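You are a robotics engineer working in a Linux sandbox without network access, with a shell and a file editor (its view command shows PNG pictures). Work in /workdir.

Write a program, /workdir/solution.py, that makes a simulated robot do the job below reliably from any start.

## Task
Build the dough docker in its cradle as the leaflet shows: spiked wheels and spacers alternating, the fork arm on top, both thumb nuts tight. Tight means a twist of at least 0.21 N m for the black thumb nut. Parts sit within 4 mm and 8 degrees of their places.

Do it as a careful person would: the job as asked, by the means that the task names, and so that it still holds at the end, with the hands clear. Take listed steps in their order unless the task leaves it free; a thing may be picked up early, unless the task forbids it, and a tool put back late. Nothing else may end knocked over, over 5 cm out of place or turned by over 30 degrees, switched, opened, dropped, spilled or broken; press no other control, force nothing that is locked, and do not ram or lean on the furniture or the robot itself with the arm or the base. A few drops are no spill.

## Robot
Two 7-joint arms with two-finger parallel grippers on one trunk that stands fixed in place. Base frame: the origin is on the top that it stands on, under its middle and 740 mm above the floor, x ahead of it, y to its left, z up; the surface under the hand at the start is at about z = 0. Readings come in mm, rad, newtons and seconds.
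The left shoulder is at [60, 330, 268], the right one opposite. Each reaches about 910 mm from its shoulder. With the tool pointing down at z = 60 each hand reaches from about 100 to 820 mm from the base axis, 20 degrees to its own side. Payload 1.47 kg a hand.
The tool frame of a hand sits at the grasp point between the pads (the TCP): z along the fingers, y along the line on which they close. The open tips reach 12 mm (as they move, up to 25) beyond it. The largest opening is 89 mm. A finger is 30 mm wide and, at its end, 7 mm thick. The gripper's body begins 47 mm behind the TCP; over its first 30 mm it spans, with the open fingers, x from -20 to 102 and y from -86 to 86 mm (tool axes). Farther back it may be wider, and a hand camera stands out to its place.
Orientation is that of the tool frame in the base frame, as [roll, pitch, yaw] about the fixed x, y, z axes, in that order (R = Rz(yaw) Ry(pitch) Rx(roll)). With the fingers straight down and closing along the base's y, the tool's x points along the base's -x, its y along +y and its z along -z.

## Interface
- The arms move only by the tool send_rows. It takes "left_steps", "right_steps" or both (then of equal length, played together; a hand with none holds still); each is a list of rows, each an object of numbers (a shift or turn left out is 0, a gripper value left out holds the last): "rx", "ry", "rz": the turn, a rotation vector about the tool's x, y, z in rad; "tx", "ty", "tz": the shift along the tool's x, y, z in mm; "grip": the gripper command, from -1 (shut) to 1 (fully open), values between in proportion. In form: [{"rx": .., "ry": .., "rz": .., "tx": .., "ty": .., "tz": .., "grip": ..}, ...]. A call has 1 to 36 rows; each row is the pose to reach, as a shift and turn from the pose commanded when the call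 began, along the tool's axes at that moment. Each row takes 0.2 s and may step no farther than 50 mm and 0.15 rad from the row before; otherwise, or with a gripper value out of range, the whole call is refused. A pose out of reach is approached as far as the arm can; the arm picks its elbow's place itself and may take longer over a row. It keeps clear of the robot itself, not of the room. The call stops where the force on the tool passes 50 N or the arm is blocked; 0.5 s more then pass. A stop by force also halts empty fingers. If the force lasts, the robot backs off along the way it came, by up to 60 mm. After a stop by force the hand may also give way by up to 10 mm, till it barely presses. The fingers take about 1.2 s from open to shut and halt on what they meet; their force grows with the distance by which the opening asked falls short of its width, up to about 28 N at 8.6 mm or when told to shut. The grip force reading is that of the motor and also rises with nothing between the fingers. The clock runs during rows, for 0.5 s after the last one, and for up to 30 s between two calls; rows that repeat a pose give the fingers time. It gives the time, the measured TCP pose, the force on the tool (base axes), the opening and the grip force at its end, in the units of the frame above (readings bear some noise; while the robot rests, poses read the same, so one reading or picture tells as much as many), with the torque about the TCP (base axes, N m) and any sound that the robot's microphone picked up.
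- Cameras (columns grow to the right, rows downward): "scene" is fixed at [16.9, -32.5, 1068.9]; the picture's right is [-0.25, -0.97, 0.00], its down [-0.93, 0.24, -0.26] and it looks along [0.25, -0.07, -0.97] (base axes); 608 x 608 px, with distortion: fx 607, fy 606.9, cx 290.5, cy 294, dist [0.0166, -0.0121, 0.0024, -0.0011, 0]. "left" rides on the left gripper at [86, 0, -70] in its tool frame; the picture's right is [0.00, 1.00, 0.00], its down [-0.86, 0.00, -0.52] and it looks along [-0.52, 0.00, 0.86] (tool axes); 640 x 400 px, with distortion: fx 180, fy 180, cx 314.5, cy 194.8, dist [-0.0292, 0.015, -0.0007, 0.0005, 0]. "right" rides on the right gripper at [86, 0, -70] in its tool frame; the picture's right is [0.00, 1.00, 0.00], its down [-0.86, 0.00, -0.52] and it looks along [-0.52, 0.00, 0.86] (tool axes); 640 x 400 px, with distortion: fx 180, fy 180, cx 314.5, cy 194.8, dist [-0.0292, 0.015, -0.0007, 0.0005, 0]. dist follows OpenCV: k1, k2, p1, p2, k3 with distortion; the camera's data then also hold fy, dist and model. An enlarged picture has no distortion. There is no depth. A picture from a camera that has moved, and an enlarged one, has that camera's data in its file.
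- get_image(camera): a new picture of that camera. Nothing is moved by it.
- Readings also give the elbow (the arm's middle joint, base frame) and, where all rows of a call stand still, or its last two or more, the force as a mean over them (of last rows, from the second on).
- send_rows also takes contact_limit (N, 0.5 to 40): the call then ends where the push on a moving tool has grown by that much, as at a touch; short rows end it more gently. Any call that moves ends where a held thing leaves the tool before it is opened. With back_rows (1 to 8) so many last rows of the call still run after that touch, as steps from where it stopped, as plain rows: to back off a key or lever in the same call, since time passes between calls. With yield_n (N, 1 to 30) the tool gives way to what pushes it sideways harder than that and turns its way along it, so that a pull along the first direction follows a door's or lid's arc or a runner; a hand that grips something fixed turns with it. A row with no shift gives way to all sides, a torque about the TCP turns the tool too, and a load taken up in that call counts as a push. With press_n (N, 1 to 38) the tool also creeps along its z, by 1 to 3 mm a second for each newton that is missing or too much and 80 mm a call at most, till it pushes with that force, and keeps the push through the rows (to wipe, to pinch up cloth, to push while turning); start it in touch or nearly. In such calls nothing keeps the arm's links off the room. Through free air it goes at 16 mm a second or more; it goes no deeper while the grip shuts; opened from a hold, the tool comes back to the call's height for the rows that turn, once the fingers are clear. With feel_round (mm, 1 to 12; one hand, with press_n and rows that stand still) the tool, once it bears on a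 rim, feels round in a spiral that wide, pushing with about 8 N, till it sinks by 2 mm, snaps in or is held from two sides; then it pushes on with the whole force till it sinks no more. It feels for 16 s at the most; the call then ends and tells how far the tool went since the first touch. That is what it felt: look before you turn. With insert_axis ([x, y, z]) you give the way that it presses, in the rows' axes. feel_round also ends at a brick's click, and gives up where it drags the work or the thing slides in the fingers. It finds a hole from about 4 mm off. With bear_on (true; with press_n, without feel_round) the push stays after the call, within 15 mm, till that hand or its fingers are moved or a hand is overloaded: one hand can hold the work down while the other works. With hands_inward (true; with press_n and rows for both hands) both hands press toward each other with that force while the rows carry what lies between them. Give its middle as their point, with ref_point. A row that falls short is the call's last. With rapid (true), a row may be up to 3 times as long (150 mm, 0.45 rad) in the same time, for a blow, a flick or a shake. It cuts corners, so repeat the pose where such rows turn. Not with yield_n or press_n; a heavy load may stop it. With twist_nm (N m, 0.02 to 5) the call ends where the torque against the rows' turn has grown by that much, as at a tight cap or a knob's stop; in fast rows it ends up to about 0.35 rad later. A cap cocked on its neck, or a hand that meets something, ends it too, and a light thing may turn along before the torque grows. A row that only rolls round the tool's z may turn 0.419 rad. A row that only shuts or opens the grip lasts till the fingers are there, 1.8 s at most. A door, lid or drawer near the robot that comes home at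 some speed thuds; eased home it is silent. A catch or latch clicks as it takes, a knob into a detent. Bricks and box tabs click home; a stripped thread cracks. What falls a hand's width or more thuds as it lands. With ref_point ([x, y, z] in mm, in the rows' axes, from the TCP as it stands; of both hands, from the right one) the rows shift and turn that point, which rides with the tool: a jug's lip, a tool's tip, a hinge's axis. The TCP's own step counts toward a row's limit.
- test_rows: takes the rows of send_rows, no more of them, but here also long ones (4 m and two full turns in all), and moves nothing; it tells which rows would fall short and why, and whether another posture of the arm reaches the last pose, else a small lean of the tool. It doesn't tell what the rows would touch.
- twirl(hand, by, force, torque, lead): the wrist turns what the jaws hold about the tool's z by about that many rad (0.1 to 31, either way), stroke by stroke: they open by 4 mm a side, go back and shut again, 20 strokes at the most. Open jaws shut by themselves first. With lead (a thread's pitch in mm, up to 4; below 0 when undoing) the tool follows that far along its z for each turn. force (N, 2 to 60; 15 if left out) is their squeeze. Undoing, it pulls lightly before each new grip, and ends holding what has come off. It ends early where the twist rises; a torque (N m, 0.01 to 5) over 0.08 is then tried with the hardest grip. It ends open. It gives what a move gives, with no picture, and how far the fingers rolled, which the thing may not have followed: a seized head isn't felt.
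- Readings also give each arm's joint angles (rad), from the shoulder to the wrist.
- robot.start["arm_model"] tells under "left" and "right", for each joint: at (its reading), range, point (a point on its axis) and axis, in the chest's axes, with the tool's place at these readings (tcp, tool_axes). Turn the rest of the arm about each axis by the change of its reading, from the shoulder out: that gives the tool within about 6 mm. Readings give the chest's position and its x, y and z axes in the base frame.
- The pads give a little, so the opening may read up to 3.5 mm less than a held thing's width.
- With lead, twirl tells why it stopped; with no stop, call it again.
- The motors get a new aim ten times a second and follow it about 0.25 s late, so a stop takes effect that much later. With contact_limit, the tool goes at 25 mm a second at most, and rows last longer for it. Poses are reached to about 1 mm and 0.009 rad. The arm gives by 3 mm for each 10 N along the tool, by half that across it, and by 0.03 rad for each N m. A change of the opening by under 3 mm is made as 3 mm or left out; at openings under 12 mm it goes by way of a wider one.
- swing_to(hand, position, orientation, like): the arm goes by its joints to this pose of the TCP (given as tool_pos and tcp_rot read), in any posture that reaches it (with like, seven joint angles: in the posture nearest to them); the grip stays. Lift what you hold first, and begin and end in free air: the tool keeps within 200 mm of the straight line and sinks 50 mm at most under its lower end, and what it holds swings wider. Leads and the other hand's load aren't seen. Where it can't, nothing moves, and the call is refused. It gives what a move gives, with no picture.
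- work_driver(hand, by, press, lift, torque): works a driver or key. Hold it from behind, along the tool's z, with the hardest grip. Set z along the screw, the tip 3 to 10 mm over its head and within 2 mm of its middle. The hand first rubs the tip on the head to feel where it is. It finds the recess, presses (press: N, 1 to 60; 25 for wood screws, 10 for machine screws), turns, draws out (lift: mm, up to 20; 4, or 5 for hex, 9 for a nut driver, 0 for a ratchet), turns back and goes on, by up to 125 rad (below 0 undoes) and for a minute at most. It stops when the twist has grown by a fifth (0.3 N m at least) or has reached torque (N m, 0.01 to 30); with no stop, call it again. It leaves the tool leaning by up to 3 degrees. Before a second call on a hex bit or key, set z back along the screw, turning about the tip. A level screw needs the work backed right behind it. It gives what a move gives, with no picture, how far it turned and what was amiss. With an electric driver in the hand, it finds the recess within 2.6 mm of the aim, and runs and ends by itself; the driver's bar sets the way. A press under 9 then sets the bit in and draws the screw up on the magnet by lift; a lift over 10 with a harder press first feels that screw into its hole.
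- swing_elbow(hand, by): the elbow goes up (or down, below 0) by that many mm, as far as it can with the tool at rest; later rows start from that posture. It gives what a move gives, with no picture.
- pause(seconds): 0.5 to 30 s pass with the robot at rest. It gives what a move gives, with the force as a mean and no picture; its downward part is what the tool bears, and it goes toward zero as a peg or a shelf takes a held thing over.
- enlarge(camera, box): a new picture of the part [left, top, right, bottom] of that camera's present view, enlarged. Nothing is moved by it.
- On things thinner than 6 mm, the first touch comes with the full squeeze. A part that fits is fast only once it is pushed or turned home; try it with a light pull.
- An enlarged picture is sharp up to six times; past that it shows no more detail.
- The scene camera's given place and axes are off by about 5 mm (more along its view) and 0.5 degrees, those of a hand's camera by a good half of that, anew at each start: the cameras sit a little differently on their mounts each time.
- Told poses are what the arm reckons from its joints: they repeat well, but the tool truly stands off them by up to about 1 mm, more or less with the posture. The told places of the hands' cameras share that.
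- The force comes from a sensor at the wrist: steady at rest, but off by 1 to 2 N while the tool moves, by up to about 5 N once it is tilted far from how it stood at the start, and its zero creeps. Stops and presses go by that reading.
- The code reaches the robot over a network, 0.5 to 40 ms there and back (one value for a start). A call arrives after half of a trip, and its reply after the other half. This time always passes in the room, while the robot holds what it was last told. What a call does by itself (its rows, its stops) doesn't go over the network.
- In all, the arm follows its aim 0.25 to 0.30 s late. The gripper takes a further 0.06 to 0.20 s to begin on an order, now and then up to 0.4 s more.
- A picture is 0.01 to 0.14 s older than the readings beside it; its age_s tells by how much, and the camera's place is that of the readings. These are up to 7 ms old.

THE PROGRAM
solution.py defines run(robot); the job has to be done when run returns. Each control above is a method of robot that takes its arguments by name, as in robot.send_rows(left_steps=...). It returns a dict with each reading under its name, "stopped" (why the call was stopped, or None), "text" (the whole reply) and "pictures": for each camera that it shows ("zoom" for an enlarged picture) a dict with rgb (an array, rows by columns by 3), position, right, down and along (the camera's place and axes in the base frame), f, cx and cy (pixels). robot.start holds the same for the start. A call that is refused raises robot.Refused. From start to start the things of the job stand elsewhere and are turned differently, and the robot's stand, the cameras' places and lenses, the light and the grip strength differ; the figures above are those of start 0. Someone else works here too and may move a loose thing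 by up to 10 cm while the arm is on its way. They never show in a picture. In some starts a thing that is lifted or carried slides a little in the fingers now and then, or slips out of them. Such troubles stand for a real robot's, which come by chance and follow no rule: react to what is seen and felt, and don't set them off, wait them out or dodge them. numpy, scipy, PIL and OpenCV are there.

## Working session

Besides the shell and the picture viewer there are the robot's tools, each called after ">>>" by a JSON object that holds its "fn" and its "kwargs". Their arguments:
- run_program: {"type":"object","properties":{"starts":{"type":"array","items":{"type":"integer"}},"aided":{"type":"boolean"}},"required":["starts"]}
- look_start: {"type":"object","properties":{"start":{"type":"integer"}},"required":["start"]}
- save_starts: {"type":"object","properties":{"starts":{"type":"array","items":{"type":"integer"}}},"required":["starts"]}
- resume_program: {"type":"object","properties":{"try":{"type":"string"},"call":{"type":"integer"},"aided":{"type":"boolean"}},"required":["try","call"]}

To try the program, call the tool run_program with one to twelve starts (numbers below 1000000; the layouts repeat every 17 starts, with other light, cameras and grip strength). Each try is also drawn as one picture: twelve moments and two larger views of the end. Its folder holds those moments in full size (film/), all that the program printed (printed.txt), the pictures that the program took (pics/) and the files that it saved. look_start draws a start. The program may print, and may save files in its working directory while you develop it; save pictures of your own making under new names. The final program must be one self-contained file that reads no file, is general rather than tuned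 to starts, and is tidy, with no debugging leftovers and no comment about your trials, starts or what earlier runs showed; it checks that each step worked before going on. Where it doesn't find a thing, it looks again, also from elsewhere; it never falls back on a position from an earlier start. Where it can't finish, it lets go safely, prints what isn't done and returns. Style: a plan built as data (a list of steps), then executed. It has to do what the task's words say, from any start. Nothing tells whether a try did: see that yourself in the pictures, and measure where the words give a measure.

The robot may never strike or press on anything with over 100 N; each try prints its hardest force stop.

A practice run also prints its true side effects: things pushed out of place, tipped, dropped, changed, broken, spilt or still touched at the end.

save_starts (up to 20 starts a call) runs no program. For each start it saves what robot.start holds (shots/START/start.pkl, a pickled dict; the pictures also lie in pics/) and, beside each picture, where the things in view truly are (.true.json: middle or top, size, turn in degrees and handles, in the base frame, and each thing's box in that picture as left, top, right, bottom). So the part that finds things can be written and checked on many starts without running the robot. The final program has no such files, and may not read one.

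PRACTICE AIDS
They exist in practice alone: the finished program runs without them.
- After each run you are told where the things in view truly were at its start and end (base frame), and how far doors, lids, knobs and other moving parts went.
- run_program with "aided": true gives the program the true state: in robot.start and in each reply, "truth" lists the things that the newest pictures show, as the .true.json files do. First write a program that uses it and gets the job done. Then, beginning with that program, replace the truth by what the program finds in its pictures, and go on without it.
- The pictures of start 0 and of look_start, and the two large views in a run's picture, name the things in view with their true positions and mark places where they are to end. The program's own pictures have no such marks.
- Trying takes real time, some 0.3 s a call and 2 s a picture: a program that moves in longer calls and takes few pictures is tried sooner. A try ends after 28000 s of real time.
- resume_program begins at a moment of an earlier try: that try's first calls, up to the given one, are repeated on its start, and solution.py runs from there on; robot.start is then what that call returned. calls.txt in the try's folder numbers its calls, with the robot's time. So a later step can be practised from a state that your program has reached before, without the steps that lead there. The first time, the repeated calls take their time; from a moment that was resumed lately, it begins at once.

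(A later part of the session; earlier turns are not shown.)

```bash
cd /workdir && sed -n 1,330p src/i_fitter.py
```

```text
# ---------------------------------------------------------------- handling the parts

ATTEMPTS = 12
TIGHTENING = 0.3        # N m, comfortably over the 0.21 asked for
THREAD_PITCH = 1.0
DRAG = 45.0             # how far a hemmed-in part is dragged
STROKE = 2.5            # how far the wrist turns a nut in one go
LEANS = np.radians(np.arange(-180, 180, 15))
STEEPEST = -0.55        # the tool's z points at least this much downward in a grasp
LAYING_LEANS = (-0.7, 0.85)
PAD_SHIFTS = grid(sorted(np.arange(-12, 12.1, 1.5), key=abs), [0], np.arange(8, -0.6, -0.5))
# Where a part is tried on its guide, along the tool's x and y; it is sighted anew for each row.
# The camera looks along x, so that is the less certain way.
TAPS = (((-0.4, 0), (-0.4, 0), (0.5, 0), (-1.3, 0)),
        ((0, 0), (-0.4, 0.8), (-0.4, -0.8), (1.3, 0), (-2.1, 0)),
        ((-0.4, 0), (0.7, 0.9), (-1.3, -0.9), (0.7, -0.9), (-1.3, 0.9), (2.2, 0), (-3.0, 0), (0, 1.7), (0, -1.7)))


@dataclass(eq=False)
class Step:
    """One part to be fitted."""
    words: str
    shape: Shape
    host: Shape
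    seat: np.ndarray        # the part's final pose in the host's axes
    guide_top: float        # the height, on the host, of the pocket's rim or of the stud's tip
    thread: float = 0.0     # how far above its seat it comes to rest before it is screwed down

    @property
    def entry(self):
        """The height above the seat at which the part hangs just clear of its guide."""
        return self.guide_top + 12 - self.shape.foot(self.seat)

    def release(self, grasp):
        """The height above the seat at which the stud would come too near the gripper's body."""
        return max(self.guide_top - 40 - (self.seat @ grasp)[2, 3], 0.0)

    def at(self, host, seat, height):
        return host.frame @ pose((0, 0, height)) @ seat


def grasp_pose(shape, turn, bite, lean):
    """The tool's pose on a part, in the part's axes."""
    return upright(0, turn) @ shape.grip @ pose(turn=(0, lean, 0)) @ pose((0, 0, bite - tip_reach(shape.width)))


def righted(thing):
    """The same pose of a part with its better side up: square on its floor if it lies flat, and else,
    if the part is round, with its y axis level."""
    shape, frame = thing.shape, thing.frame
    if shape.reversible and frame[2, 2] < 0:
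        frame = frame @ pose(turn=(math.pi, 0, 0))
    flat = upright(thing.position, yaw_of(frame))
    if tilt_of(frame) < 0.04 and abs(shape.gap(flat)) < 3:
        return shifted(flat, -shape.gap(flat) * UP)
    return frame if shape.period else frame @ upright(0, math.atan2(frame[2, 1], frame[2, 0]))


class Fitter:
    """Picks the parts up and fits them."""

    def __init__(self, bench, pilot, scout):
        self.bench, self.pilot, self.scout = bench, pilot, scout
        self.failed = []        # tool poses at which a pick came to nothing
        self.taken_from = None  # where the part in the hand lay
        self.offered = None     # the arm that has held this step's part over its guide, and the seat
        self.unscrewed = 0.0    # how far this step's nut still has to go down

    # ---- planning

    def awkwardness(self, arm, tool):
        """Low where the last joint stands near its middle."""
        inward = arm.kinematics.shoulder - tool[:3, 3]
        return abs(wrap(heading_of(tool) - math.atan2(inward[1], inward[0])))

    def way_in(self, arm, step, load):
        """For a load in the hand: the seat, the route to it and a posture from which to sight it, or None."""
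        host, grasp = self.bench.the(step.host), inverse(load.frame)
        release = step.release(grasp)

        def cost(seat):
            beside_post = abs(abs(heading_of(seat @ grasp)) - 2.3)
            return beside_post + 0.3 * self.awkwardness(arm, host.frame @ seat @ grasp)

        for seat in sorted((step.seat @ upright(0, turn) for turn in step.shape.turns), key=cost):
            route = self.pilot.route(arm, step.at(host, seat, release) @ grasp, load, TIGHT, step.entry - release)
            for aside in (0.55, -0.55) if route else ():
                lookout = shifted(route.top, 85 * compass(heading_of(route.top) + aside))
                joints = arm.kinematics.trace(route.joints, route.top, lookout, 0.08)
                if joints is not None and is_clear(apply(lookout, arm.cloud), self.pilot.obstacles(arm), 8):
                    return seat, route, lookout, joints
        return None

    def way_to(self, arm, thing, grasps, spare):
        """The route to the first of the grasps, each a tool pose on the thing and a width, that can be taken."""
        for grasp, width in grasps:
            goal = thing.frame @ grasp
            if goal[2, 2] < STEEPEST and all(np.linalg.norm(twist_between(other, goal) * ((1,), (30,))) > 6
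                                             for other in self.failed):
                route = self.pilot.route(arm, goal, Thing(thing.shape, inverse(grasp), width), spare, spared=[thing])
                if route:
                    return route
        return None

    def square_grasps(self, arm, thing, style):
        """The grasps from which a part can be fitted, the handiest first."""
        grasps = [(grasp_pose(thing.shape, turn, *style), thing.width) for turn in thing.shape.turns]
        return sorted(grasps, key=lambda grasp: self.awkwardness(arm, thing.frame @ grasp[0]))

    def tips_fit(self, thing, width, spare, tool, shifts):
        """For which shifts of the tool the fingers' ends, open or shut to a width, keep clear of all but a thing."""
        tips = np.vstack([hand_cloud(width + play, spare) for play in (0, JAW_PLAY[spare])])
        points = apply(tool, tips[tips[:, 2] > tip_reach(width) - 14] + shifts[:, None])
        near = [solid for solid in self.bench.obstacles(thing) if solid.distance(thing.position) < 70]
        return np.all([solid.distance(points).min(1) > 0.35 for solid in near], axis=0)

    def leaning_grasps(self, arm, thing, spare):
        """Grasps across a part's usual width, first those from which it can best be laid down flat."""
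        shape, options = thing.shape, []
        offsets, _, bites = PAD_SHIFTS.T
        line = np.linspace(-4, 4, 9)[:, None]       # where the pads can meet the part, along its z
        for turn, lean in itertools.product(shape.turns, LEANS):
            grasp = grasp_pose(shape, turn, 0.0, lean)
            tool = thing.frame @ grasp
            if tool[2, 2] < STEEPEST and abs(tool[2, 1]) < 0.5:
                depths = np.minimum(bites + line * math.cos(lean),
                                    FINGER_HALF_WIDTH - np.abs(offsets - line * math.sin(lean)))
                depths = np.clip(depths, 0, 8).mean(0) * self.tips_fit(thing, shape.width, spare, tool, PAD_SHIFTS)
                left_over = abs(lean - np.clip(lean, *LAYING_LEANS))
                if depths.max() > 1:
                    cost = (10 * left_over + abs(lean) + 3 * abs(tool[2, 1]) + 3 / depths.max()
                            + 0.2 * self.awkwardness(arm, tool))
                    options.append((cost, grasp @ pose(PAD_SHIFTS[depths.argmax()]), shape.width))
        return [option[1:] for option in sorted(options, key=lambda option: option[0])]

    def free_bearings(self, arm, thing):
        """The directions in which a part can be dragged, first those that lead to the most room."""
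        bench, hull = self.bench, thing.hull + 2 * UP
        obstacles, crowd = self.pilot.obstacles(arm, thing), bench.holders + bench.solids(thing)
        bearings = [bearing for bearing in yaw_of(bench.board) + np.arange(24) * math.pi / 12
                    if is_clear(np.vstack(np.linspace(hull, hull + DRAG * compass(bearing), 8)[1:]), obstacles, -1.5)]
        return sorted(bearings, key=lambda bearing: -min(solid.distance(thing.position + DRAG * compass(bearing))
                                                         for solid in crowd))

    def dragging_poses(self, arm, thing, bearing):
        """Tool poses with a corner of the shut fingers in the hole of a flat part, or else just behind the part."""
        shape, options = thing.shape, []
        offsets = (grid((0, 2, 4), (0, 2, -2), [-shape.foot(np.eye(4))]) if thing.lies_flat
                   else grid(-shape.size - np.arange(12), (0, 2, -2, 4, -4), (1, 3, 5)))
        places, costs = apply(upright(thing.position, bearing), offsets), np.abs(offsets) @ (0.5, 1, 1)
        outward = math.atan2(*(thing.position - arm.kinematics.shoulder)[1::-1])
        corners = grid((-FINGER_HALF_WIDTH, FINGER_HALF_WIDTH), (-7, 7), [tip_reach(0)])
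        for toward, lean, turn, side in itertools.product(outward + np.array([0, -0.3, 0.3]), (0.5, 0.7),
                                                          (0.7, 2.4, 1.1, 2.0, 1.85), (1, -1)):
            tool = pose(turn=lean * compass(toward + math.pi / 2)) @ tool_pose(0, toward + side * turn)
            shifts = (places - min(apply(tool, corners), key=lambda corner: corner[2])) @ tool[:3, :3]
            points = apply(inverse(tool), thing.hull) - shifts[:, None]
            gaps = np.min([solid.distance(points).min(1) for solid in hand_solids(0)], axis=0)
            fitting = self.tips_fit(thing, 0, BARE, tool, shifts) & (thing.lies_flat | (gaps > 0.8))
            if fitting.any():
                options.append((costs[fitting].min(), tool @ pose(shifts[fitting][costs[fitting].argmin()])))
        return [tool for _, tool in sorted(options, key=lambda option: option[0])]

    def way_to_drag(self, arm, thing):
        """A route to where the shut fingers can drag a part, and the shift by which to drag it; or None."""
        obstacles = self.pilot.obstacles(arm, thing)
        for bearing in self.free_bearings(arm, thing)[:4]:
            for tool in self.dragging_poses(arm, thing, bearing):
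                end, load = shifted(tool, DRAG * compass(bearing)), Thing(thing.shape, inverse(tool) @ thing.frame, 0.1)
                if is_clear(apply(end, hand_cloud(0, BARE)), obstacles):
                    route = self.pilot.route(arm, tool, load, BARE, spared=[thing])
                    if route and arm.kinematics.trace(route.joints, route.top, end, 0.04) is not None:
                        return route, DRAG * compass(bearing)
        return None

    def way_down(self, arm, load, taker):
        """A route on which to lay a load on a free spot of the board within the taker's easy reach, or None."""
        bench, shape = self.bench, load.shape
        if shape is FRAME:      # it stays upright only on its own stand
            return self.pilot.route(arm, self.taken_from @ inverse(load.frame), load, TIGHT)
        spots = apply(bench.board, grid(np.arange(-120, 121, 20), np.arange(-400, 401, 20), [0]))
        crowd = bench.holders + bench.solids()
        room = np.min([solid.distance(spots + height * UP) for solid in crowd for height in (5, 60, 120)], axis=0)
        for hand in (arm, taker):
            distance = np.linalg.norm((spots - hand.kinematics.shoulder)[:, :2], axis=1)
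            room[(distance < 270) | (distance > 610)] = 0
        costs = np.linalg.norm(spots - arm.tool[:3, 3], axis=1) / 5 - np.minimum(room - shape.size, 55)
        axis = load.frame[:3, 2]
        lean = np.clip(math.atan2(axis[0], -axis[2]), *LAYING_LEANS)
        cloud = np.vstack([hand_cloud(round(load.width)), load.hull])
        for index in [index for index in np.argsort(costs) if room[index] > shape.size + 15][:40]:
            tools = [tool_pose(spots[index], heading, lean) for heading in np.arange(12) * math.pi / 6]
            for tool in sorted(tools, key=lambda tool: self.awkwardness(arm, tool)):
                tool = shifted(tool, spots[index] - (tool @ load.frame)[:3, 3])
                tool = shifted(tool, (BOARD_TOP + 1 - apply(tool, cloud)[:, 2].min()) * UP)
                route = self.pilot.route(arm, tool, load, TIGHT)
                if route:
                    return route
        return None

    # ---- moving

    def settle(self, arm, goal, short=3.0):
        """Goes gently down to a goal; a touch a little short of it is good enough."""
        if arm.line(goal, 2.5, contact_limit=5.0) and np.linalg.norm(goal[:3, 3] - arm.tool[:3, 3]) > short:
            raise Trouble(f"the {arm.name} hand met something on its way down")

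    def pick(self, arm, thing, route):
        shape, grasp, width = thing.shape, inverse(route.load.frame), route.load.width
        say('PICK', arm.name, shape.name, thing.position, 'heading %.0f tilt %.0f' % (math.degrees(heading_of(route.goal)), 180 - math.degrees(tilt_of(route.goal))), inverse(grasp)[:3, 3], width)
        self.failed.append(route.goal)
        self.pilot.travel(arm, route.joints, route.top, route.way_out)
        arm.open_to(route.opening)
        views = [self.scout.look(arm, thing)]
        self.scout.follow(thing, views)
        arm.glide(shifted(thing.frame @ grasp, route.rise * UP + 20 * route.way_out))
        views.append(self.scout.look(arm, thing))
        self.scout.follow(thing, views)
        goal = thing.frame @ grasp
        arm.glide(shifted(goal, route.rise * UP))
        self.bench.things.remove(thing)
        self.settle(arm, goal)
        arm.send([{"grip": -1.0}], arm.aim)
        shut, usual = arm.opening, width == shape.width
        if not (width - 3 if usual else EMPTY) < shut < width + 3:
            arm.open_to(route.opening)
            raise Trouble(f"the fingers shut to {shut:.0f} mm, which is not the {shape.name}")
        arm.load = Thing(shape, inverse(arm.tool) @ thing.frame, width if usual else shut)
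        self.taken_from = thing.frame
        self.pilot.rise(arm)
        self.failed.pop()

    def drag(self, arm, thing, route, shift):
        """Drags a part that is too hemmed in to be grasped, and looks where it came to lie."""
        say('DRAG', arm.name, thing.position, shift, route.goal[:3, 3], route.goal[:3, 2], math.degrees(heading_of(route.goal)))
        self.pilot.travel(arm, route.joints, route.top, route.way_out)
        arm.open_to(0.0)
        arm.glide(shifted(route.goal, route.rise * UP))
        self.bench.things.remove(thing)
        arm.line(shifted(route.goal, 4 * UP), 2.5, contact_limit=2.0)
        arm.line(shifted(route.goal, -6 * thing.lies_flat * UP), 1.0, contact_limit=2.0)
        arm.line(shifted(arm.aim, shift), 2.0, contact_limit=6.0)
        self.scout.search_near(thing.position + shift / 2)

    def lay_down(self, arm, taker):
        """Lays what the hand holds on a free spot; returns how it should now lie."""
        load = arm.load
        route = self.way_down(arm, load, taker)
        if route is None:
            raise Trouble(f"there is no free spot for the {load.shape.name}")
        say('LAY', (route.goal @ load.frame)[:3, 3], 'tilt %.0f' % math.degrees(tilt_of(route.goal @ load.frame)))
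        self.pilot.travel(arm, route.joints, route.top, route.way_out)
        arm.glide(shifted(route.goal, route.rise * UP))
        self.settle(arm, route.goal, short=15.0)
        arm.open_to(route.opening)
        return arm.tool @ load.frame

    def restage(self, arm, taker):
        """Lays what the hand holds down and looks how it came to lie."""
        shape, self.offered = arm.load.shape, None
        guess = self.lay_down(arm, taker)
        self.scout.note(shape, *self.scout.examine(shape, guess))
        self.scout.search_near(guess[:3, 3])

    def fetch(self, step):
        """Gets a part squarely into a hand that can fit it, first moving the part if it lies awkwardly."""
        shape = step.shape
        for _ in range(5):
            arms = sorted(self.bench.arms, key=lambda arm: arm.parked)
            takers = [(arm, style) for style in shape.styles for arm in arms
                      if self.way_in(arm, step, Thing(shape, inverse(grasp_pose(shape, 0.0, *style))))]
            if not takers:
                raise Trouble(f"neither hand can reach the {shape.name}'s place")
            self.bench.the(shape)
            host = self.bench.the(step.host)
            parts = sorted(self.bench.all_of(shape), key=lambda part: level_distance(part.position, host.position))
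            for part in parts:
                part.frame = righted(part)
            for spare, part, (arm, style) in itertools.product((ROOMY, TIGHT), parts, takers):
                route = self.way_to(arm, part, self.square_grasps(arm, part, style), spare)
                if route:
                    self.pick(arm, part, route)
                    return arm
            self.move_aside(parts, takers[0][0])
        raise Trouble(f"the {shape.name} will not lie so that it can be taken")

    def move_aside(self, parts, taker):
        """Moves one of the parts to a free spot, taking it in whatever way it can be taken."""
        options = [(part, arm) for part in parts if part.shape is not FRAME for arm in sorted(
            self.bench.arms, key=lambda arm: level_distance(arm.kinematics.shoulder, part.position))]
        for spare, (part, arm) in itertools.product((TIGHT, SNUG), options):
            route = self.way_to(arm, part, self.leaning_grasps(arm, part, spare), spare)
            if route:
                self.pick(arm, part, route)
                return self.restage(arm, taker)
        for part, arm in options:
            way = self.way_to_drag(arm, part)
            if way:
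                return self.drag(arm, part, *way)
        self.failed.clear()
        self.bench.things = [thing for thing in self.bench.things if thing not in parts]
        raise Trouble(f"neither hand can get hold of the {parts[0].shape.name}")

    def sight(self, arm, host, views):
        """Measures anew where the host stands and how the part sits in the fingers."""
        load, tool = arm.load, arm.tool
        held = Thing(load.shape, tool @ load.frame)
        underside = held.hull[held.hull[:, 2] < held.hull[:, 2].min() + 12]
        guides = host.hull[np.linalg.norm((host.hull - underside.mean(0)) * (1, 1, 2), axis=1) < 95]
        view = self.scout.look(arm, host, np.vstack([underside, guides]), 6.0)
        self.scout.follow(host, views + [view.behind(held.solids)])
        score, frame = find_in_fingers(load, tool, (tip_reach(load.width) - 5) * UP, view)
        say('held', round(score, 2), (inverse(tool) @ frame)[:3, 3], 'by', (inverse(tool) @ frame - load.frame)[:3, 3], np.degrees(tool[:3, :3].T @ turn_of(frame @ inverse(held.frame))))
        if score < FAIR:
            raise Trouble(f"the {load.shape.name} cannot be made out in the fingers")
        load.frame = inverse(tool) @ frame

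    def insert(self, arm, step):
        """Lowers the part in the hand onto its guide and lets go."""
        host, load = self.bench.the(step.host), arm.load
        way = self.way_in(arm, step, load)
        if way is None:
            raise Trouble(f"the {step.shape.name} cannot be fitted the way it is held")
        seat, route, lookout, joints = way

        def tool_at(height):
            return step.at(host, seat, height) @ inverse(load.frame)

        self.pilot.travel(arm, joints, lookout)
        views = [self.scout.look(arm, host).behind(Thing(load.shape, arm.tool @ load.frame).solids)]
```

```bash
cd /workdir && sed -n 331,470p src/i_fitter.py; cat src/j_plan.py
```

```text
        self.scout.follow(host, views)
        arm.line(route.top)
        arm.way_out, self.offered, self.unscrewed = route.way_out, (arm, seat), step.thread
        if step.shape is FRAME:     # a small slip moves its foot a long way
            self.sight(arm, host, views)
        for offsets in TAPS:
            arm.glide(tool_at(step.entry + 3))
            self.sight(arm, host, views)
            release, height = step.release(inverse(load.frame)), step.entry - 8
            for offset in offsets:
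                arm.glide(tool_at(height + 4) @ pose((*offset, 0)))
                arm.line(tool_at(release or step.thread - 4) @ pose((*offset, 0)), 2.0, contact_limit=4.0)
                height = (inverse(host.frame @ seat) @ arm.tool @ load.frame)[2, 3]
                say('height', round(height, 2), 'of', round(release, 1), step.thread, offset, 'at', (inverse(arm.tool) @ step.at(host, seat, height) - load.frame)[:2, 3] * -1)
                if step.thread and height < step.thread - 3:
                    raise Trouble("the nut does not come to rest on the stud")
                if height < release + step.thread + 2.5:
                    arm.open_to(route.opening)
                    return
        raise Trouble(f"the {step.shape.name} does not go onto its place")

    def return_to(self, arm, step):
        """Brings the open hand back over a nut that sits on its stud."""
        host = self.bench.the(step.host)
        nut = Thing(step.shape, step.at(host, step.seat, self.unscrewed))
        route = self.way_to(arm, nut, self.square_grasps(arm, nut, step.shape.styles[0]), TIGHT)
        if route is None:
            raise NoWay(f"the {arm.name} hand cannot get back to the nut")
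        self.pilot.travel(arm, route.joints, route.top)
        arm.open_to(route.opening)
        self.scout.follow(host, [self.scout.look(arm, host)])

    def tighten(self, arm, step):
        """Screws a nut down until the wrist feels the tightening torque. The hand is wound back first,
        so that its strokes keep to the middle of the wrist's range and leave the elbow at rest."""
        host = self.bench.the(step.host)
        for _ in range(8):
            turn, back = heading_of(inverse(host.frame) @ arm.tool), arm.roll + STROKE / 2
            for share in (0.5, 1.0) if abs(back) > 1.5 else (1.0,):
                grasp = grasp_pose(step.shape, turn + share * back, *step.shape.styles[0])
                arm.glide(step.at(host, step.seat, self.unscrewed + 4) @ grasp)
            self.settle(arm, step.at(host, step.seat, self.unscrewed) @ grasp)
            stopped = arm.call("twirl", hand=arm.name, by=6 * STROKE, force=15, torque=TIGHTENING, lead=THREAD_PITCH)
            self.unscrewed = max(self.unscrewed - THREAD_PITCH * arm.readings["fingers rolled"] / (2 * math.pi), 0.0)
            if stopped and "torque" in stopped and self.unscrewed < step.thread / 3:
                return
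            if stopped:
                raise Trouble(f"the nut stopped turning before it was down: {stopped}")
        raise Trouble("the nut turns without getting tight")

    def find_on_guide(self, step, seat, views):
        """The support and the pose of a part that should sit on its seat, but may be caught above it."""
        shape, host = step.shape, self.bench.the(step.host)
        views = [view.behind(host.solids) for view in views]
        guesses = [host.frame @ seat @ upright(0, turn) for turn in ((0, -0.17, 0.17) if shape is WHEEL else (0,))]
        seated = best_fit(shape, guesses, views, SEATED, 2.0)
        caught = best_match(shape, guesses, np.arange(-3, step.entry, 1.5)[:, None] * host.frame[:3, 2], views, LYING)
        return caught if caught[0] > seated[0] + 0.08 else seated

    def check(self, arm, step, seat):
        """Sees that the part sits on its seat, and books it as built."""
        bench, shape, host = self.bench, step.shape, self.bench.the(step.host)
        self.pilot.rise(arm)
        for take_views in (lambda: [self.scout.look(arm, host, Thing(shape, host.frame @ seat).hull, 25.0)],
                           lambda: self.scout.views_of(host)):
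            score, frame = self.find_on_guide(step, seat, take_views())
            error = inverse(host.frame @ seat) @ frame
            say('CHECK', step.words, round(score, 2), error[:3, 3], np.degrees(turn_of(error)))
            if score > HINT and math.hypot(*error[:2, 3]) < 3 and -5 < error[2, 3] < 3 and tilt_of(error) < 0.1:
                if shape is FRAME:
                    bench.things.remove(host)
                    bench.things.append(Thing(FRAME, frame))
                    bench.built.append(Thing(CRADLE, inverse(frame) @ host.frame))
                else:
                    bench.built.append(Thing(shape, seat))
                return
        if score > SURE and shape in (FRAME, FORK):     # these can be taken off again
            bench.things.append(Thing(shape, frame))
        raise Trouble(f"the {shape.name} is not on its seat")

    def perform(self, step):
        """Fits a part, unless one has left the hand over the guide and lies nowhere else, and checks it."""
        holder = next((arm for arm in self.bench.arms if arm.load), None)
        if holder or not self.offered or self.bench.missing(step.shape) <= 0:
            self.offered = None
            self.insert(holder or self.fetch(step), step)
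        elif step.thread:
            self.return_to(self.offered[0], step)
        arm, seat = self.offered
        if step.thread:
            self.tighten(arm, step)
        self.check(arm, step, seat)

    def take_stock(self):
        """Takes the hand up and finds what is missing; if nothing is, what the hand holds is laid down to be
        taken afresh."""
        arm = min(self.bench.arms, key=lambda arm: arm.parked)
        self.pilot.rise(arm)
        if not self.scout.surveyed:
            self.scout.survey()
        elif any(self.bench.missing(shape) > 0 for shape in KINDS):
            self.scout.search_near(arm.tool[:3, 3])
        elif arm.load and arm.load.shape is not FRAME:
            self.restage(arm, arm)

    def accomplish(self, step):
        """Tries a step until it is done or the attempts are used up; tells whether it is done."""
        self.offered, self.failed = None, []
        for attempt in range(ATTEMPTS):
            try:
                if attempt or not self.scout.surveyed:
                    self.take_stock()
                self.perform(step)
                return True
            except Trouble as trouble:
                print(f"Trouble with the {step.words}: {trouble}.")
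        return False

    def let_go(self, arm):
        """Lays what the hand holds on a free spot, or else lowers it until something bears it."""
        with contextlib.suppress(Trouble):
            self.lay_down(arm, arm)
        if arm.load:
            arm.line(shifted(arm.aim, -apply(arm.aim, arm.cloud)[:, 2].min() * UP), 5.0, contact_limit=4.0)
            arm.open_to(arm.opening + JAW_PLAY[TIGHT])

    def withdraw(self):
        """Leaves the hands empty and clear of the work."""
        for arm in sorted(self.bench.arms, key=lambda arm: arm.parked) if self.scout.surveyed else ():
            try:
                if arm.load:
                    self.let_go(arm)
                self.pilot.park(arm)
            except Trouble as trouble:
                print(f"Trouble in withdrawing: {trouble}.")


# ---------------------------------------------------------------- the job

def make_plan():
    """The leaflet's steps in their order."""
    plan = [Step("frame in the cradle", FRAME, CRADLE, SEAT, POCKET_DEPTH)]
    height = COLLAR_TOP
    for index in range(WHEEL.count + SPACER.count):
        shape = (WHEEL, SPACER)[index % 2]
        half = -shape.foot(np.eye(4))
        plan.append(Step(f"{shape.name} {index // 2 + 1} on the axle", shape, FRAME,
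                         AXLE @ pose((0, 0, height + half)), STUD_TOP))
        height += 2 * half
    plan.append(Step("fork arm on the studs", FORK, FRAME, (AXLE + POST) / 2 @ pose((0, 0, SHOULDER + 3)), STUD_TOP))
    for name, column in (("axle", AXLE), ("post", POST)):
        plan.append(Step(f"thumb nut tight on the {name}", NUT, FRAME, column @ pose((0, 0, SHOULDER + 14.4)),
                         STUD_TOP, thread=6.0))
    return plan


def run(robot):
    readings = dict(robot.start)
    bench = Bench(robot.start, [Arm(robot, readings, name) for name in ("right", "left")])
    pilot = Pilot(bench)
    fitter = Fitter(bench, pilot, Scout(robot, bench, pilot))
    plan = make_plan()
    while plan and fitter.accomplish(plan[0]):
        plan.pop(0)
    fitter.withdraw()
    print("Not done: " + "; ".join(step.words for step in plan) + "." if plan else "The dough docker is built.")
```

```bash
cd /workdir && ls runs/032_start56 runs/032_start56/film | head -50; sed -n 1,400p runs/032_start56/trace.txt | grep -v "^ *#\? *[0-9]* *enlarge" | sed -n 100,200p | cut -c1-260; cat spy.py; cat e8.py
```

```text
runs/032_start56:
calls.txt
film
film.png
log.pkl
pics
printed.txt
solution.py
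trace.txt

runs/032_start56/film:
00_0s.png
01_35s.png
02_104s.png
03_178s.png
04_254s.png
05_383s.png
06_536s.png
07_739s.png
08_970s.png
09_1199s.png
10_1406s.png
11_1634s.png
#126 337s send_ r  [419.2, -479.4, 257.4] F [0.5, -0.1, -4.1] M [-0.05, 0.05, 0.05] w 26.6 28.3
#127 344s swing r  [263.4, -75.6, 257.7] F [0.1, 0.1, -3.8] M [0.09, 0.02, -0.01] w 26.6 27.7
follow cradle 0.9 [ 333.42 -207.88   22.98] by [ 0.44 -0.21 -0.02] [ 0.11 -0.02  0.15]
#129 346s send_ r  [320.8, -139.6, 258.1] F [-0.3, 0.3, 0.4] M [0.0, -0.05, 0.02] w 0.0 8.8 heard: thud stopped in row 4 (right hand): the held thing left the tool; the commanded pose is now the measured one
>> Trouble with the frame in the cradle: the frame slipped out of the fingers.
#130 349s swing r  [325.1, -248.7, 290.2] F [0.2, 0.2, 0.3] M [-0.02, 0.02, 0.01] w 0.0 19.9
hints frame True []
hints frame False []
#132 353s swing r  [197.6, -435.8, 290.4] F [0.1, 0.2, 0.3] M [-0.02, 0.0, 0.0] w 0.0 19.6
#134 355s swing r  [397.8, -435.5, 290.0] F [0.0, 0.3, 0.2] M [-0.03, -0.01, 0.0] w 0.0 20.2
#136 357s swing r  [283.7, -291.9, 289.9] F [0.2, 0.2, 0.4] M [-0.03, 0.01, 0.0] w 0.0 20.1
#138 358s swing r  [291.3, -347.5, 289.8] F [0.2, 0.2, 0.4] M [-0.03, 0.02, 0.0] w 0.0 19.7
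#140 363s swing r  [148.5, -45.5, 290.1] F [0.2, 0.2, 0.4] M [-0.03, 0.02, 0.0] w 0.0 20.2
#142 365s swing r  [398.3, -156.3, 290.1] F [0.0, 0.1, 0.5] M [-0.01, -0.01, 0.01] w 0.0 19.8
#144 368s swing r  [349.2, 203.3, 289.9] F [0.1, 0.2, 0.5] M [-0.03, 0.0, 0.01] w 0.0 19.8
#146 371s swing r  [198.6, 94.6, 290.0] F [0.1, 0.2, 0.4] M [-0.02, 0.01, 0.02] w 0.0 20.1
hints frame True []
hints frame False []
#148 376s swing r  [117.4, -650.2, 290.2] F [0.1, 0.2, 0.4] M [-0.02, 0.0, 0.0] w 0.0 20.8
#150 379s swing r  [184.0, -646.7, 289.8] F [0.1, 0.4, 0.5] M [-0.06, 0.01, 0.01] w 0.0 20.1
#152 381s swing r  [364.3, -646.6, 289.8] F [-0.2, 0.6, 0.2] M [-0.08, -0.03, 0.01] w 0.0 19.9
#154 383s swing r  [363.9, -407.5, 290.4] F [-0.3, 0.2, 0.3] M [-0.02, -0.05, 0.01] w 0.0 20.3
#156 384s swing r  [293.9, -387.4, 290.7] F [-0.5, -0.2, 0.7] M [0.03, -0.09, 0.01] w 0.0 19.7
#158 389s swing r  [203.6, -415.3, 289.8] F [-0.1, 0.4, 0.4] M [-0.05, -0.02, 0.01] w 0.0 20.2
#160 394s swing r  [116.6, -131.2, 290.3] F [0.1, -0.1, 0.5] M [0.03, 0.02, 0.01] w 0.0 19.4
#162 402s swing r  [183.8, -175.2, 290.3] F [-0.2, 0.3, 0.4] M [-0.04, -0.05, 0.01] w 0.0 19.9
#164 406s swing r  [477.9, -280.9, 289.7] F [-0.1, -0.2, 0.5] M [0.04, -0.02, 0.01] w 0.0 19.6
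#166 409s swing r  [478.8, -41.8, 290.6] F [0.0, -0.1, 0.4] M [0.02, -0.01, 0.01] w 0.0 20.1
#168 414s swing r  [235.8, -23.9, 289.9] F [0.1, 0.0, 0.4] M [0.01, 0.01, 0.01] w 0.0 20.3
#170 420s swing r  [204.7, 66.0, 289.6] F [-0.2, -0.2, 0.6] M [0.04, -0.04, 0.02] w 0.0 19.8
#172 424s swing r  [224.7, -468.4, 388.9] F [0.0, 0.2, 0.6] M [-0.02, -0.01, 0.02] w 0.0 19.8
#173 426s swing l  [238.1, 309.0, 289.7] F [-0.5, -0.4, 0.6] M [0.05, -0.06, 0.01] w 88.8 0.0
#175 427s swing l  [318.6, 309.5, 290.3] F [-0.1, -0.5, 0.3] M [0.07, -0.02, 0.01] w 88.8 0.0
#177 429s swing l  [478.3, 419.4, 290.2] F [-0.5, -0.6, 0.3] M [0.08, -0.07, 0.0] w 88.8 0.0
hints frame True []
hints frame False []
#179 433s swing l  [224.0, 468.7, 389.0] F [-0.8, -0.8, 0.4] M [0.11, -0.09, 0.01] w 88.8 0.0
#180 435s swing r  [198.0, -435.3, 289.7] F [0.0, 0.1, 0.4] M [0.0, -0.01, 0.02] w 0.0 20.0
#182 437s swing r  [396.9, -436.4, 290.5] F [-0.3, 0.0, 0.4] M [0.02, -0.06, 0.01] w 0.0 19.8
#184 440s swing r  [283.0, -292.6, 289.8] F [-0.4, 0.0, 0.7] M [0.0, -0.07, 0.01] w 0.0 19.7
#186 441s swing r  [290.4, -347.8, 290.0] F [0.2, -0.8, 0.8] M [0.08, 0.02, 0.01] w 0.0 19.7
#188 446s swing r  [148.8, -46.0, 289.7] F [0.0, 0.0, 0.7] M [0.01, -0.01, 0.01] w 0.0 20.2
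#190 449s swing r  [397.9, -155.3, 290.1] F [-0.2, -0.3, 0.6] M [0.05, -0.04, 0.02] w 0.0 20.6
#192 452s swing r  [348.6, 203.9, 290.0] F [-0.2, 0.0, 0.7] M [0.01, -0.03, 0.01] w 0.0 20.3
#194 454s swing r  [198.8, 93.7, 290.5] F [0.1, 0.2, 0.6] M [-0.01, 0.0, 0.02] w 0.0 20.3
hints frame True []
hints frame False []
>> Trouble with the frame in the cradle: the frame is not to be seen.
#196 459s swing r  [202.7, -16.4, 289.9] F [-0.2, -0.1, 0.3] M [0.01, -0.04, 0.02] w 0.0 20.0
hints frame True []
hints frame False []
#198 462s swing r  [197.3, -435.4, 289.8] F [-0.3, 0.1, 0.6] M [-0.01, -0.04, 0.0] w 0.0 20.0
#200 465s swing r  [397.1, -436.6, 289.6] F [-0.2, -0.1, 0.4] M [0.02, -0.04, 0.0] w 0.0 20.1
#202 468s swing r  [283.7, -291.7, 290.2] F [0.0, -0.1, 0.8] M [0.03, -0.01, 0.01] w 0.0 20.1
#204 469s swing r  [291.5, -347.5, 290.0] F [0.0, -0.1, 0.6] M [0.02, -0.02, 0.0] w 0.0 19.9
#206 473s swing r  [148.6, -45.8, 290.1] F [0.0, 0.0, 0.7] M [0.01, -0.02, 0.02] w 0.0 20.0
#208 476s swing r  [397.9, -155.9, 290.5] F [0.0, 0.0, 0.7] M [0.01, -0.01, 0.02] w 0.0 19.7
#210 480s swing r  [349.0, 202.6, 289.7] F [-0.2, 0.3, 0.7] M [-0.04, -0.04, 0.02] w 0.0 20.4
#212 482s swing r  [198.8, 94.9, 289.6] F [0.0, -0.1, 0.7] M [0.03, -0.02, 0.02] w 0.0 20.1
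hints frame True []
hints frame False []
#214 488s swing r  [117.5, -650.5, 290.3] F [0.0, 0.2, 0.6] M [-0.02, -0.01, 0.02] w 0.0 20.0
#216 491s swing r  [183.6, -646.7, 289.6] F [0.0, 0.1, 0.7] M [-0.02, -0.01, 0.02] w 0.0 20.3
#218 493s swing r  [361.7, -647.3, 290.8] F [0.1, 0.2, 0.6] M [-0.02, -0.01, 0.02] w 0.0 20.0
#220 495s swing r  [364.1, -407.7, 290.0] F [0.0, -0.1, 0.6] M [0.01, -0.01, 0.01] w 0.0 20.3
#222 497s swing r  [293.7, -387.0, 290.3] F [0.2, 0.2, 0.7] M [-0.02, 0.02, 0.02] w 0.0 20.3
#224 501s swing r  [204.2, -415.3, 290.3] F [0.1, 0.0, 0.8] M [0.0, 0.0, 0.01] w 0.0 20.1
#226 506s swing r  [117.4, -131.3, 289.9] F [0.1, 0.0, 0.4] M [0.01, 0.01, 0.01] w 0.0 19.8
#228 515s swing r  [183.8, -175.3, 290.0] F [0.0, 0.2, 0.6] M [-0.02, -0.02, 0.01] w 0.0 20.1
#230 519s swing r  [478.3, -281.5, 289.9] F [0.1, 0.0, 0.4] M [0.02, 0.0, 0.02] w 0.0 19.9
#232 521s swing r  [478.9, -42.0, 289.8] F [0.0, -0.1, 0.6] M [0.03, -0.01, 0.01] w 0.0 19.5
#234 526s swing r  [235.7, -24.0, 290.0] F [0.4, 0.2, 0.6] M [-0.01, 0.05, 0.02] w 0.0 19.5
#236 532s swing r  [204.8, 65.5, 290.0] F [0.1, 0.2, 0.4] M [-0.02, -0.01, 0.02] w 0.0 20.2
#238 536s swing r  [224.8, -468.3, 388.5] F [0.2, 0.2, 0.5] M [-0.01, 0.02, 0.02] w 0.0 20.1
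#239 538s swing l  [238.9, 309.2, 289.9] F [-0.5, -0.6, 0.8] M [0.07, -0.06, 0.0] w 88.8 0.1
#241 540s swing l  [318.6, 309.1, 289.5] F [-0.2, -0.6, 0.4] M [0.07, -0.02, -0.01] w 88.8 0.1
#243 542s swing l  [478.0, 418.6, 289.8] F [-0.5, -0.6, 0.7] M [0.08, -0.07, 0.0] w 88.8 0.0
hints frame True []
hints frame False []
#245 546s swing l  [223.7, 468.2, 388.4] F [-0.5, -0.7, 0.7] M [0.08, -0.04, 0.01] w 88.8 0.0
#246 547s swing r  [197.8, -435.7, 289.8] F [0.2, 0.2, 0.4] M [-0.03, 0.01, 0.02] w 0.0 20.3
#248 550s swing r  [396.3, -436.7, 289.6] F [-0.1, -0.1, 0.7] M [0.02, -0.03, 0.01] w 0.0 20.4
#250 553s swing r  [284.1, -292.4, 290.7] F [-0.1, -0.1, 0.6] M [0.03, -0.02, 0.02] w 0.0 20.1
#252 554s swing r  [291.3, -347.5, 290.2] F [0.2, 0.1, 0.1] M [-0.01, 0.02, 0.02] w 0.0 19.9
#254 558s swing r  [148.1, -45.9, 290.7] F [0.1, 0.2, 0.3] M [-0.03, 0.0, 0.02] w 0.0 20.0
#256 562s swing r  [397.5, -155.8, 289.9] F [0.3, 0.4, 0.4] M [-0.04, 0.03, 0.02] w 0.0 20.5
#258 564s swing r  [349.4, 203.2, 290.5] F [-0.1, 0.3, 0.4] M [-0.04, -0.02, 0.03] w 0.0 20.1
#260 567s swing r  [198.5, 93.7, 290.1] F [0.2, 0.1, 0.5] M [-0.01, 0.02, 0.02] w 0.0 19.6
hints frame True []
hints frame False []
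>> Trouble with the frame in the cradle: the frame is not to be seen.
#262 572s swing r  [203.0, -16.6, 290.3] F [0.3, 0.3, 0.3] M [-0.04, 0.05, 0.02] w 0.0 19.7
hints frame True []
hints frame False []
#264 575s swing r  [197.3, -435.9, 289.9] F [0.3, 0.4, 0.3] M [-0.04, 0.04, 0.02] w 0.0 19.8
#266 577s swing r  [397.5, -435.3, 289.8] F [0.2, 0.1, 0.3] M [-0.01, 0.02, 0.01] w 0.0 19.9
#268 580s swing r  [283.5, -291.6, 289.7] F [0.7, 0.2, 0.2] M [-0.02, 0.09, 0.01] w 0.0 20.1
#270 581s swing r  [291.2, -347.1, 290.2] F [-0.1, 0.5, 0.1] M [-0.07, -0.01, 0.02] w 0.0 20.0
#272 585s swing r  [148.0, -45.6, 289.5] F [0.6, 0.1, 0.3] M [-0.01, 0.08, 0.03] w 0.0 19.9
#274 587s swing r  [398.8, -156.5, 289.9] F [0.2, 0.2, 0.2] M [-0.02, 0.02, 0.01] w 0.0 19.7
#276 590s swing r  [348.8, 203.5, 289.6] F [0.2, 0.0, 0.3] M [0.02, 0.03, 0.02] w 0.0 20.2

# ======== development recorder
import pickle as _pickle, time as _time, traceback as _tb, os as _os
np.set_printoptions(precision=2, suppress=True, linewidth=200)
_LOG = []
_OUT = []
_T = {}
def say(*a):
    _OUT.append(' '.join(str(x) for x in a))
class Spy:
    def __init__(s, robot):
        s._r = robot; s.start = robot.start; s.Refused = robot.Refused; s.n = 0; s.state = dict(robot.start)
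        if 'left' not in robot.start['pictures']:
            s.start = dict(robot.start); s.start['pictures'] = {c: robot.get_image(camera=c)['pictures'][c] for c in ('left', 'right', 'scene')}; s.n = 3
    def __getattr__(s, name):
        def call(**kw):
            t0 = _time.time()
            try: r = getattr(s._r, name)(**kw)
            except s.Refused as e:
                say('REFUSED', name, e); raise
            s.n += 1; _T[name] = _T.get(name, 0) + _time.time() - t0
            s.state.update(r)
            rec = {k: v for k, v in r.items() if k != 'pictures'}
            rec['pictures'] = {c: {k: v for k, v in p.items() if k != 'rgb'} for c, p in r.get('pictures', {}).items()}
            for c, p in r.get('pictures', {}).items(): rec['pictures'][c]['png'] = cv2.imencode('.png', p['rgb'])[1]
            _LOG.append(dict(n=s.n, call=name, args=kw, reply=rec, state={k: v for k, v in s.state.items() if k not in ('pictures', 'text', 'truth', 'arm_model')}))
            h = kw.get('hand') or ('left' if 'left_steps' in kw else 'right')
            if 't' in r:
                opts = {k: v for k, v in kw.items() if not k.endswith('steps') and k not in ('hand', 'like', 'position', 'orientation')}
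                extra = [l for l in r['text'].split('\n') if not l.startswith(('t:', 'left_', 'right_', 'chest', 'left joints allow', 'right joints allow'))]
                say('#%d %.0fs %s %s' % (s.n, r['t'], name[:5], h[0]), opts or '', r[h + '_tool_pos'], 'F', r[h + '_wrist_force'], 'M', r[h + '_moment'], 'w', r[h + '_grip_width'], r[h + '_grasp_force'], *extra)
            else: say('#%d %s' % (s.n, name), kw.get('camera', ''), r['text'][:200] if name == 'test_rows' else '')
            return r
        return call
_real_run = run
_print = print
def print(*a):
    say('>>', *a); _print(*a)
def run(robot):
    spy = Spy(robot); t0 = _time.time()
    try: _real_run(spy)
    except Exception:
        say(_tb.format_exc()); _print(_tb.format_exc()[-700:])
    finally:
        say('TIME', round(_time.time() - t0), {k: round(v) for k, v in _T.items()}, 'cpu', round(_time.process_time()), 'MB', __import__('resource').getrusage(0).ru_maxrss // 1000, _time.ctime(t0))
        start = dict(spy.start)
        _pickle.dump(dict(start=start, calls=_LOG), open('log.pkl', 'wb'))
        open('trace.txt', 'w').write('\n'.join(_OUT) + '\n')
def run(robot):
    readings = dict(robot.start)
    bench = Bench(robot.start, [Arm(robot, readings, name) for name in ("right", "left")])
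    pilot = Pilot(bench); scout = Scout(robot, bench, pilot); fitter = Fitter(bench, pilot, scout)
    bench.board = upright((303.94, -170.93, 14)); pilot.choose_parking(); scout.surveyed = True
    for arm, (p, r) in zip(bench.arms, (((2.41, -0.43, -0.2), (0.14, -0.09, 0)), ((-0.47, -0.53, 1.63), (-0.21, 0.15, 0.1)))):
        arm.mend = inverse(arm.mount) @ pose((0, 0, 0.55)) @ arm.mount @ pose(p, np.radians(r))
    cradle = upright((300.6, -226.5, 22.5), math.radians(36.5))
    bench.things.append(Thing(FRAME, cradle @ SEAT)); bench.built.append(Thing(CRADLE, inverse(SEAT)))
    plan = make_plan()
    for step in plan[1:12]: bench.built.append(Thing(step.shape, step.seat))
    bench.add(Thing(WHEEL, upright((404.95, 195.3, 31)))); bench.add(Thing(FORK, upright((360.5, -460.5, 29), math.pi / 2)))
    bench.add(Thing(NUT, upright((214.7, 106.6, 23)))); bench.add(Thing(NUT, upright((170.7, 240.8, 23))))
    bench.holders += [s.at(upright((419.5, -465.75, 18), -math.pi / 2)) for s in FRAME.holder]
    scout.note(SPACER, *scout.examine(SPACER, pose(EXP)))
    global ATTEMPTS; ATTEMPTS = 2
    fitter.accomplish(plan[12])
    fitter.withdraw()
EXP = (137, -402, 12)
```

```bash
cd /workdir && cat d2.py dims.py | head -120; ls runs/032_start56/pics | sed -n 1,80p | tr '\n' ' '; cat ed.py
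```

```text
import pickle,glob,json,re,math,numpy as np,cv2
from PIL import Image
from dev import tile, truth, start
import core
from core import *
np.set_printoptions(precision=2,suppress=True,linewidth=200)
def load(run,st=None):
    f=sorted(glob.glob(f'runs/{run:03d}_start{"*" if st is None else st}/log.pkl'))[0]
    D=pickle.load(open(f,'rb')); D['pics']={}
    for c in D['calls']:
        for k,p in c['reply']['pictures'].items():
            p['rgb']=cv2.imdecode(p['png'],1); p['cam']=c['args']['camera']; p['state']=c['state']; D['pics'][c['n']]=p
    return D
def view_old(D,n,mend=np.eye(4)):
    p=D['pics'][n]; c=p['cam']
    if c=='scene': return View(p)
    s=D['start']; T=pose(s[c+'_tool_pos'],Rotation.from_euler('xyz',s[c+'_tcp_rot']).as_rotvec())
    mount=inverse(T)@camera_frame(s['pictures'][c])
    return View(p,mend,camera_frame(p)@inverse(mount),p['state'][c+'_grip_width'])
def ortho(v,c,z,hx,hy,res,yaw=0,grid=None):
    xs=np.arange(-hx,hx,res); ys=np.arange(hy,-hy,-res); U,V=np.meshgrid(xs,ys)
    X=np.stack([c[0]+U*np.cos(yaw)-V*np.sin(yaw),c[1]+U*np.sin(yaw)+V*np.cos(yaw),0*U+z],-1)
    uv=v.project(X).astype(np.float32)
    im=np.clip(cv2.remap(v.rgb,uv[...,0],uv[...,1],cv2.INTER_CUBIC),0,255).astype(np.uint8)
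    if grid:
        for g in np.arange(-2000,2000,grid):
            u=int(round((g+hx)/res)); w=int(round((hy-g)/res))
            if 0<=u<im.shape[1]: im[::4,u]=(255,0,0); cv2.putText(im,'%g'%g,(u+2,12),0,.4,(255,255,0))
            if 0<=w<im.shape[0]: im[w,::4]=(255,0,0); cv2.putText(im,'%g'%g,(2,w-2),0,.4,(255,255,0))
    return im
def F(i): return np.array([t for t in truth(i%17) if t['name']=='docker frame'][0]['centre'])
def label(im,s):
    im=np.ascontiguousarray(im); cv2.putText(im,str(s),(4,im.shape[0]-6),0,.5,(0,255,0),1); return im
from d2 import *
from scipy.optimize import least_squares
from types import SimpleNamespace as NS
def hand(w):
    t=tip_reach(w); S=[box((-25,25),(-52,52),(-100,-44))]
    for s in (1,-1): S+=[box((-15,15),(s*w/2,s*(w/2+7)),(t-38,t)),box((-10,10),(s*w/2,s*(w/2+13)),(t-45,t-15)),box((-15,15),(s*w/2,s*(w/2+17)),(t-75,t-38)),box((-10,10),(s*w/2,s*(w/2+42)),(t-95,t-50))]
    return S
def V(D,n,mend=np.eye(4)):
    p=D['pics'][n]; c=p['cam']
    if c=='scene': return View(p)
    s=D['start']; T=pose(s[c+'_tool_pos'],Rotation.from_euler('xyz',s[c+'_tcp_rot']).as_rotvec())
    mount=inverse(T)@camera_frame(s['pictures'][c]); tool=camera_frame(p)@inverse(mount)
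    v=View(p,mend,[x.at(tool) for x in hand(p['state'][c+'_grip_width'])]); v.told=camera_frame(p); v.tool=tool; v.n=n
    return v
def bundle(make,dims,free,P,views,mend=np.eye(4),dof=(1,1,1,0,0,1),cal=False,reaches=(4,3,2,1.5,1,.7,.5,.5),jit=.3):
    dims=dict(dims); P=P.copy(); mend=mend.copy(); dof=np.array(dof,float); nv=len(views); J=np.zeros((nv,3))
    for reach in reaches:
        sh=make(NS(**dims)); obs=[]
        for v,j in zip(views,J):
            v.frame=shifted(v.told@mend,j); X,A,seen=v.outline(sh,P); idx=np.flatnonzero(seen)
            if len(idx)==0: obs.append(None); continue
            off,cl=v.edges_near(X[idx],A[idx],reach); Tg=X[idx]+A[idx]*off[:,None]
            obs.append((idx,apply(inverse(v.frame),Tg),A[idx]@v.frame[:3,:3],cl/(0.05+.4*v.grain(X[idx].mean(0)))))
        fr=free if reach<=2 else []
        def un(x):
            d=dict(dims); 
            for k,dx in zip(fr,x[12+3*nv:]): d[k]+=dx
            return d,P@pose(x[:3]*dof[:3],x[3:6]*dof[3:]/100),mend@pose(x[6:9]*cal,x[9:12]*cal/100),x[12:12+3*nv].reshape(-1,3)
        def res(x,split=False):
            d,Q,m,jj=un(x); E=placed(Q,make(NS(**d)).edges); out=[]
            for v,o,j in zip(views,obs,jj):
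                if o is None: continue
                idx,Tg,A,w=o; f=shifted(v.told@m,j); e=E[idx]; ac=unit(np.cross(e[:,3:6],e[:,:3]-f[:3,3])); X=apply(inverse(f),e[:,:3]+ac*e[:,6:])
                r=((X-Tg)*A).sum(1); c=max(reach/4,.15)
                out.append(r if split else np.sign(r)*np.sqrt(np.log1p((r/c)**2))*c*w/3)
            if split: return out
            return np.concatenate(out+[x[:12]*.05,x[12+3*nv:]*.05,jj.ravel()/jit])
        x=np.zeros(12+3*nv+len(fr)); x[12:12+3*nv]=J.ravel()
        x=least_squares(res,x,max_nfev=8).x; R=res(x,True); dims,P,mend,J=un(x)
    for v,j in zip(views,J): v.frame=shifted(v.told@mend,j)
    print('dims',{k:round(float(dims[k]),2) for k in free}); print('pose',P[:3,3],'yaw %.2f tilt %.2f'%(np.degrees(yaw_of(P)),np.degrees(tilt_of(P))),'mend',mend[:3,3],np.degrees(turn_of(mend)),'mad',np.array([np.median(np.abs(r)) for r in R]),'jit',np.abs(J).max(0))
    return dims,P,mend
def draw(v,sh,P,scale=1,crop=True,gamma=.7,size=None):
    X,A,seen=v.outline(sh,P); uv=v.project(X[seen]); im=(255*(v.rgb/255.)**gamma).astype(np.uint8); o=np.zeros(2)
    if crop and len(uv):
        lo=np.maximum(uv.min(0)-20,0).astype(int); hi=(uv.max(0)+20).astype(int); im=im[lo[1]:hi[1],lo[0]:hi[0]]; o=lo
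    if size: scale=min(size[0]/im.shape[1],size[1]/im.shape[0])
    im=cv2.resize(im,None,fx=scale,fy=scale,interpolation=cv2.INTER_CUBIC)
    for p in (uv-o+.5)*scale-.5: cv2.circle(im,tuple((p*16).astype(int).tolist()),18,(255,0,0),-1,cv2.LINE_AA,4)
    return label(im,getattr(v,'n',''))
000_left.json 000_left.png 000_right.json 000_right.png 000_scene.json 000_scene.png 001_scene.json 001_scene.png 002_left.json 002_left.png 003_right.json 003_right.png 008_zoom.json 008_zoom.png 010_zoom.json 010_zoom.png 013_zoom.json 013_zoom.png 016_zoom.json 016_zoom.png 018_zoom.json 018_zoom.png 020_zoom.json 020_zoom.png 023_zoom.json 023_zoom.png 027_zoom.json 027_zoom.png 030_zoom.json 030_zoom.png 032_zoom.json 032_zoom.png 035_zoom.json 035_zoom.png 037_zoom.json 037_zoom.png 039_zoom.json 039_zoom.png 042_zoom.json 042_zoom.png 046_zoom.json 046_zoom.png 049_zoom.json 049_zoom.png 051_zoom.json 051_zoom.png 054_zoom.json 054_zoom.png 056_zoom.json 056_zoom.png 058_zoom.json 058_zoom.png 061_zoom.json 061_zoom.png 064_zoom.json 064_zoom.png 067_zoom.json 067_zoom.png 069_zoom.json 069_zoom.png 072_zoom.json 072_zoom.png 074_zoom.json 074_zoom.png 077_zoom.json 077_zoom.png 079_zoom.json 079_zoom.png 082_zoom.json 082_zoom.png 084_zoom.json 084_zoom.png 087_zoom.json 087_zoom.png 089_zoom.json 089_zoom.png 092_zoom.json 092_zoom.png 094_zoom.json 094_zoom.png def sub(f,a,b,c=1):
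    f=f if '/' in f else __import__('glob').glob(f'src/{f}_*.py')[0]
    s=open(f).read(); assert a in s,(f,a); open(f,'w').write(s.replace(a,b,c))
def block(f,a,b,new):
    import glob
    f=glob.glob(f'src/{f}_*.py')[0]; s=open(f).read(); i=s.index(a); j=s.index(b,i) if b else len(s); open(f,'w').write(s[:i]+new+s[j:])
```

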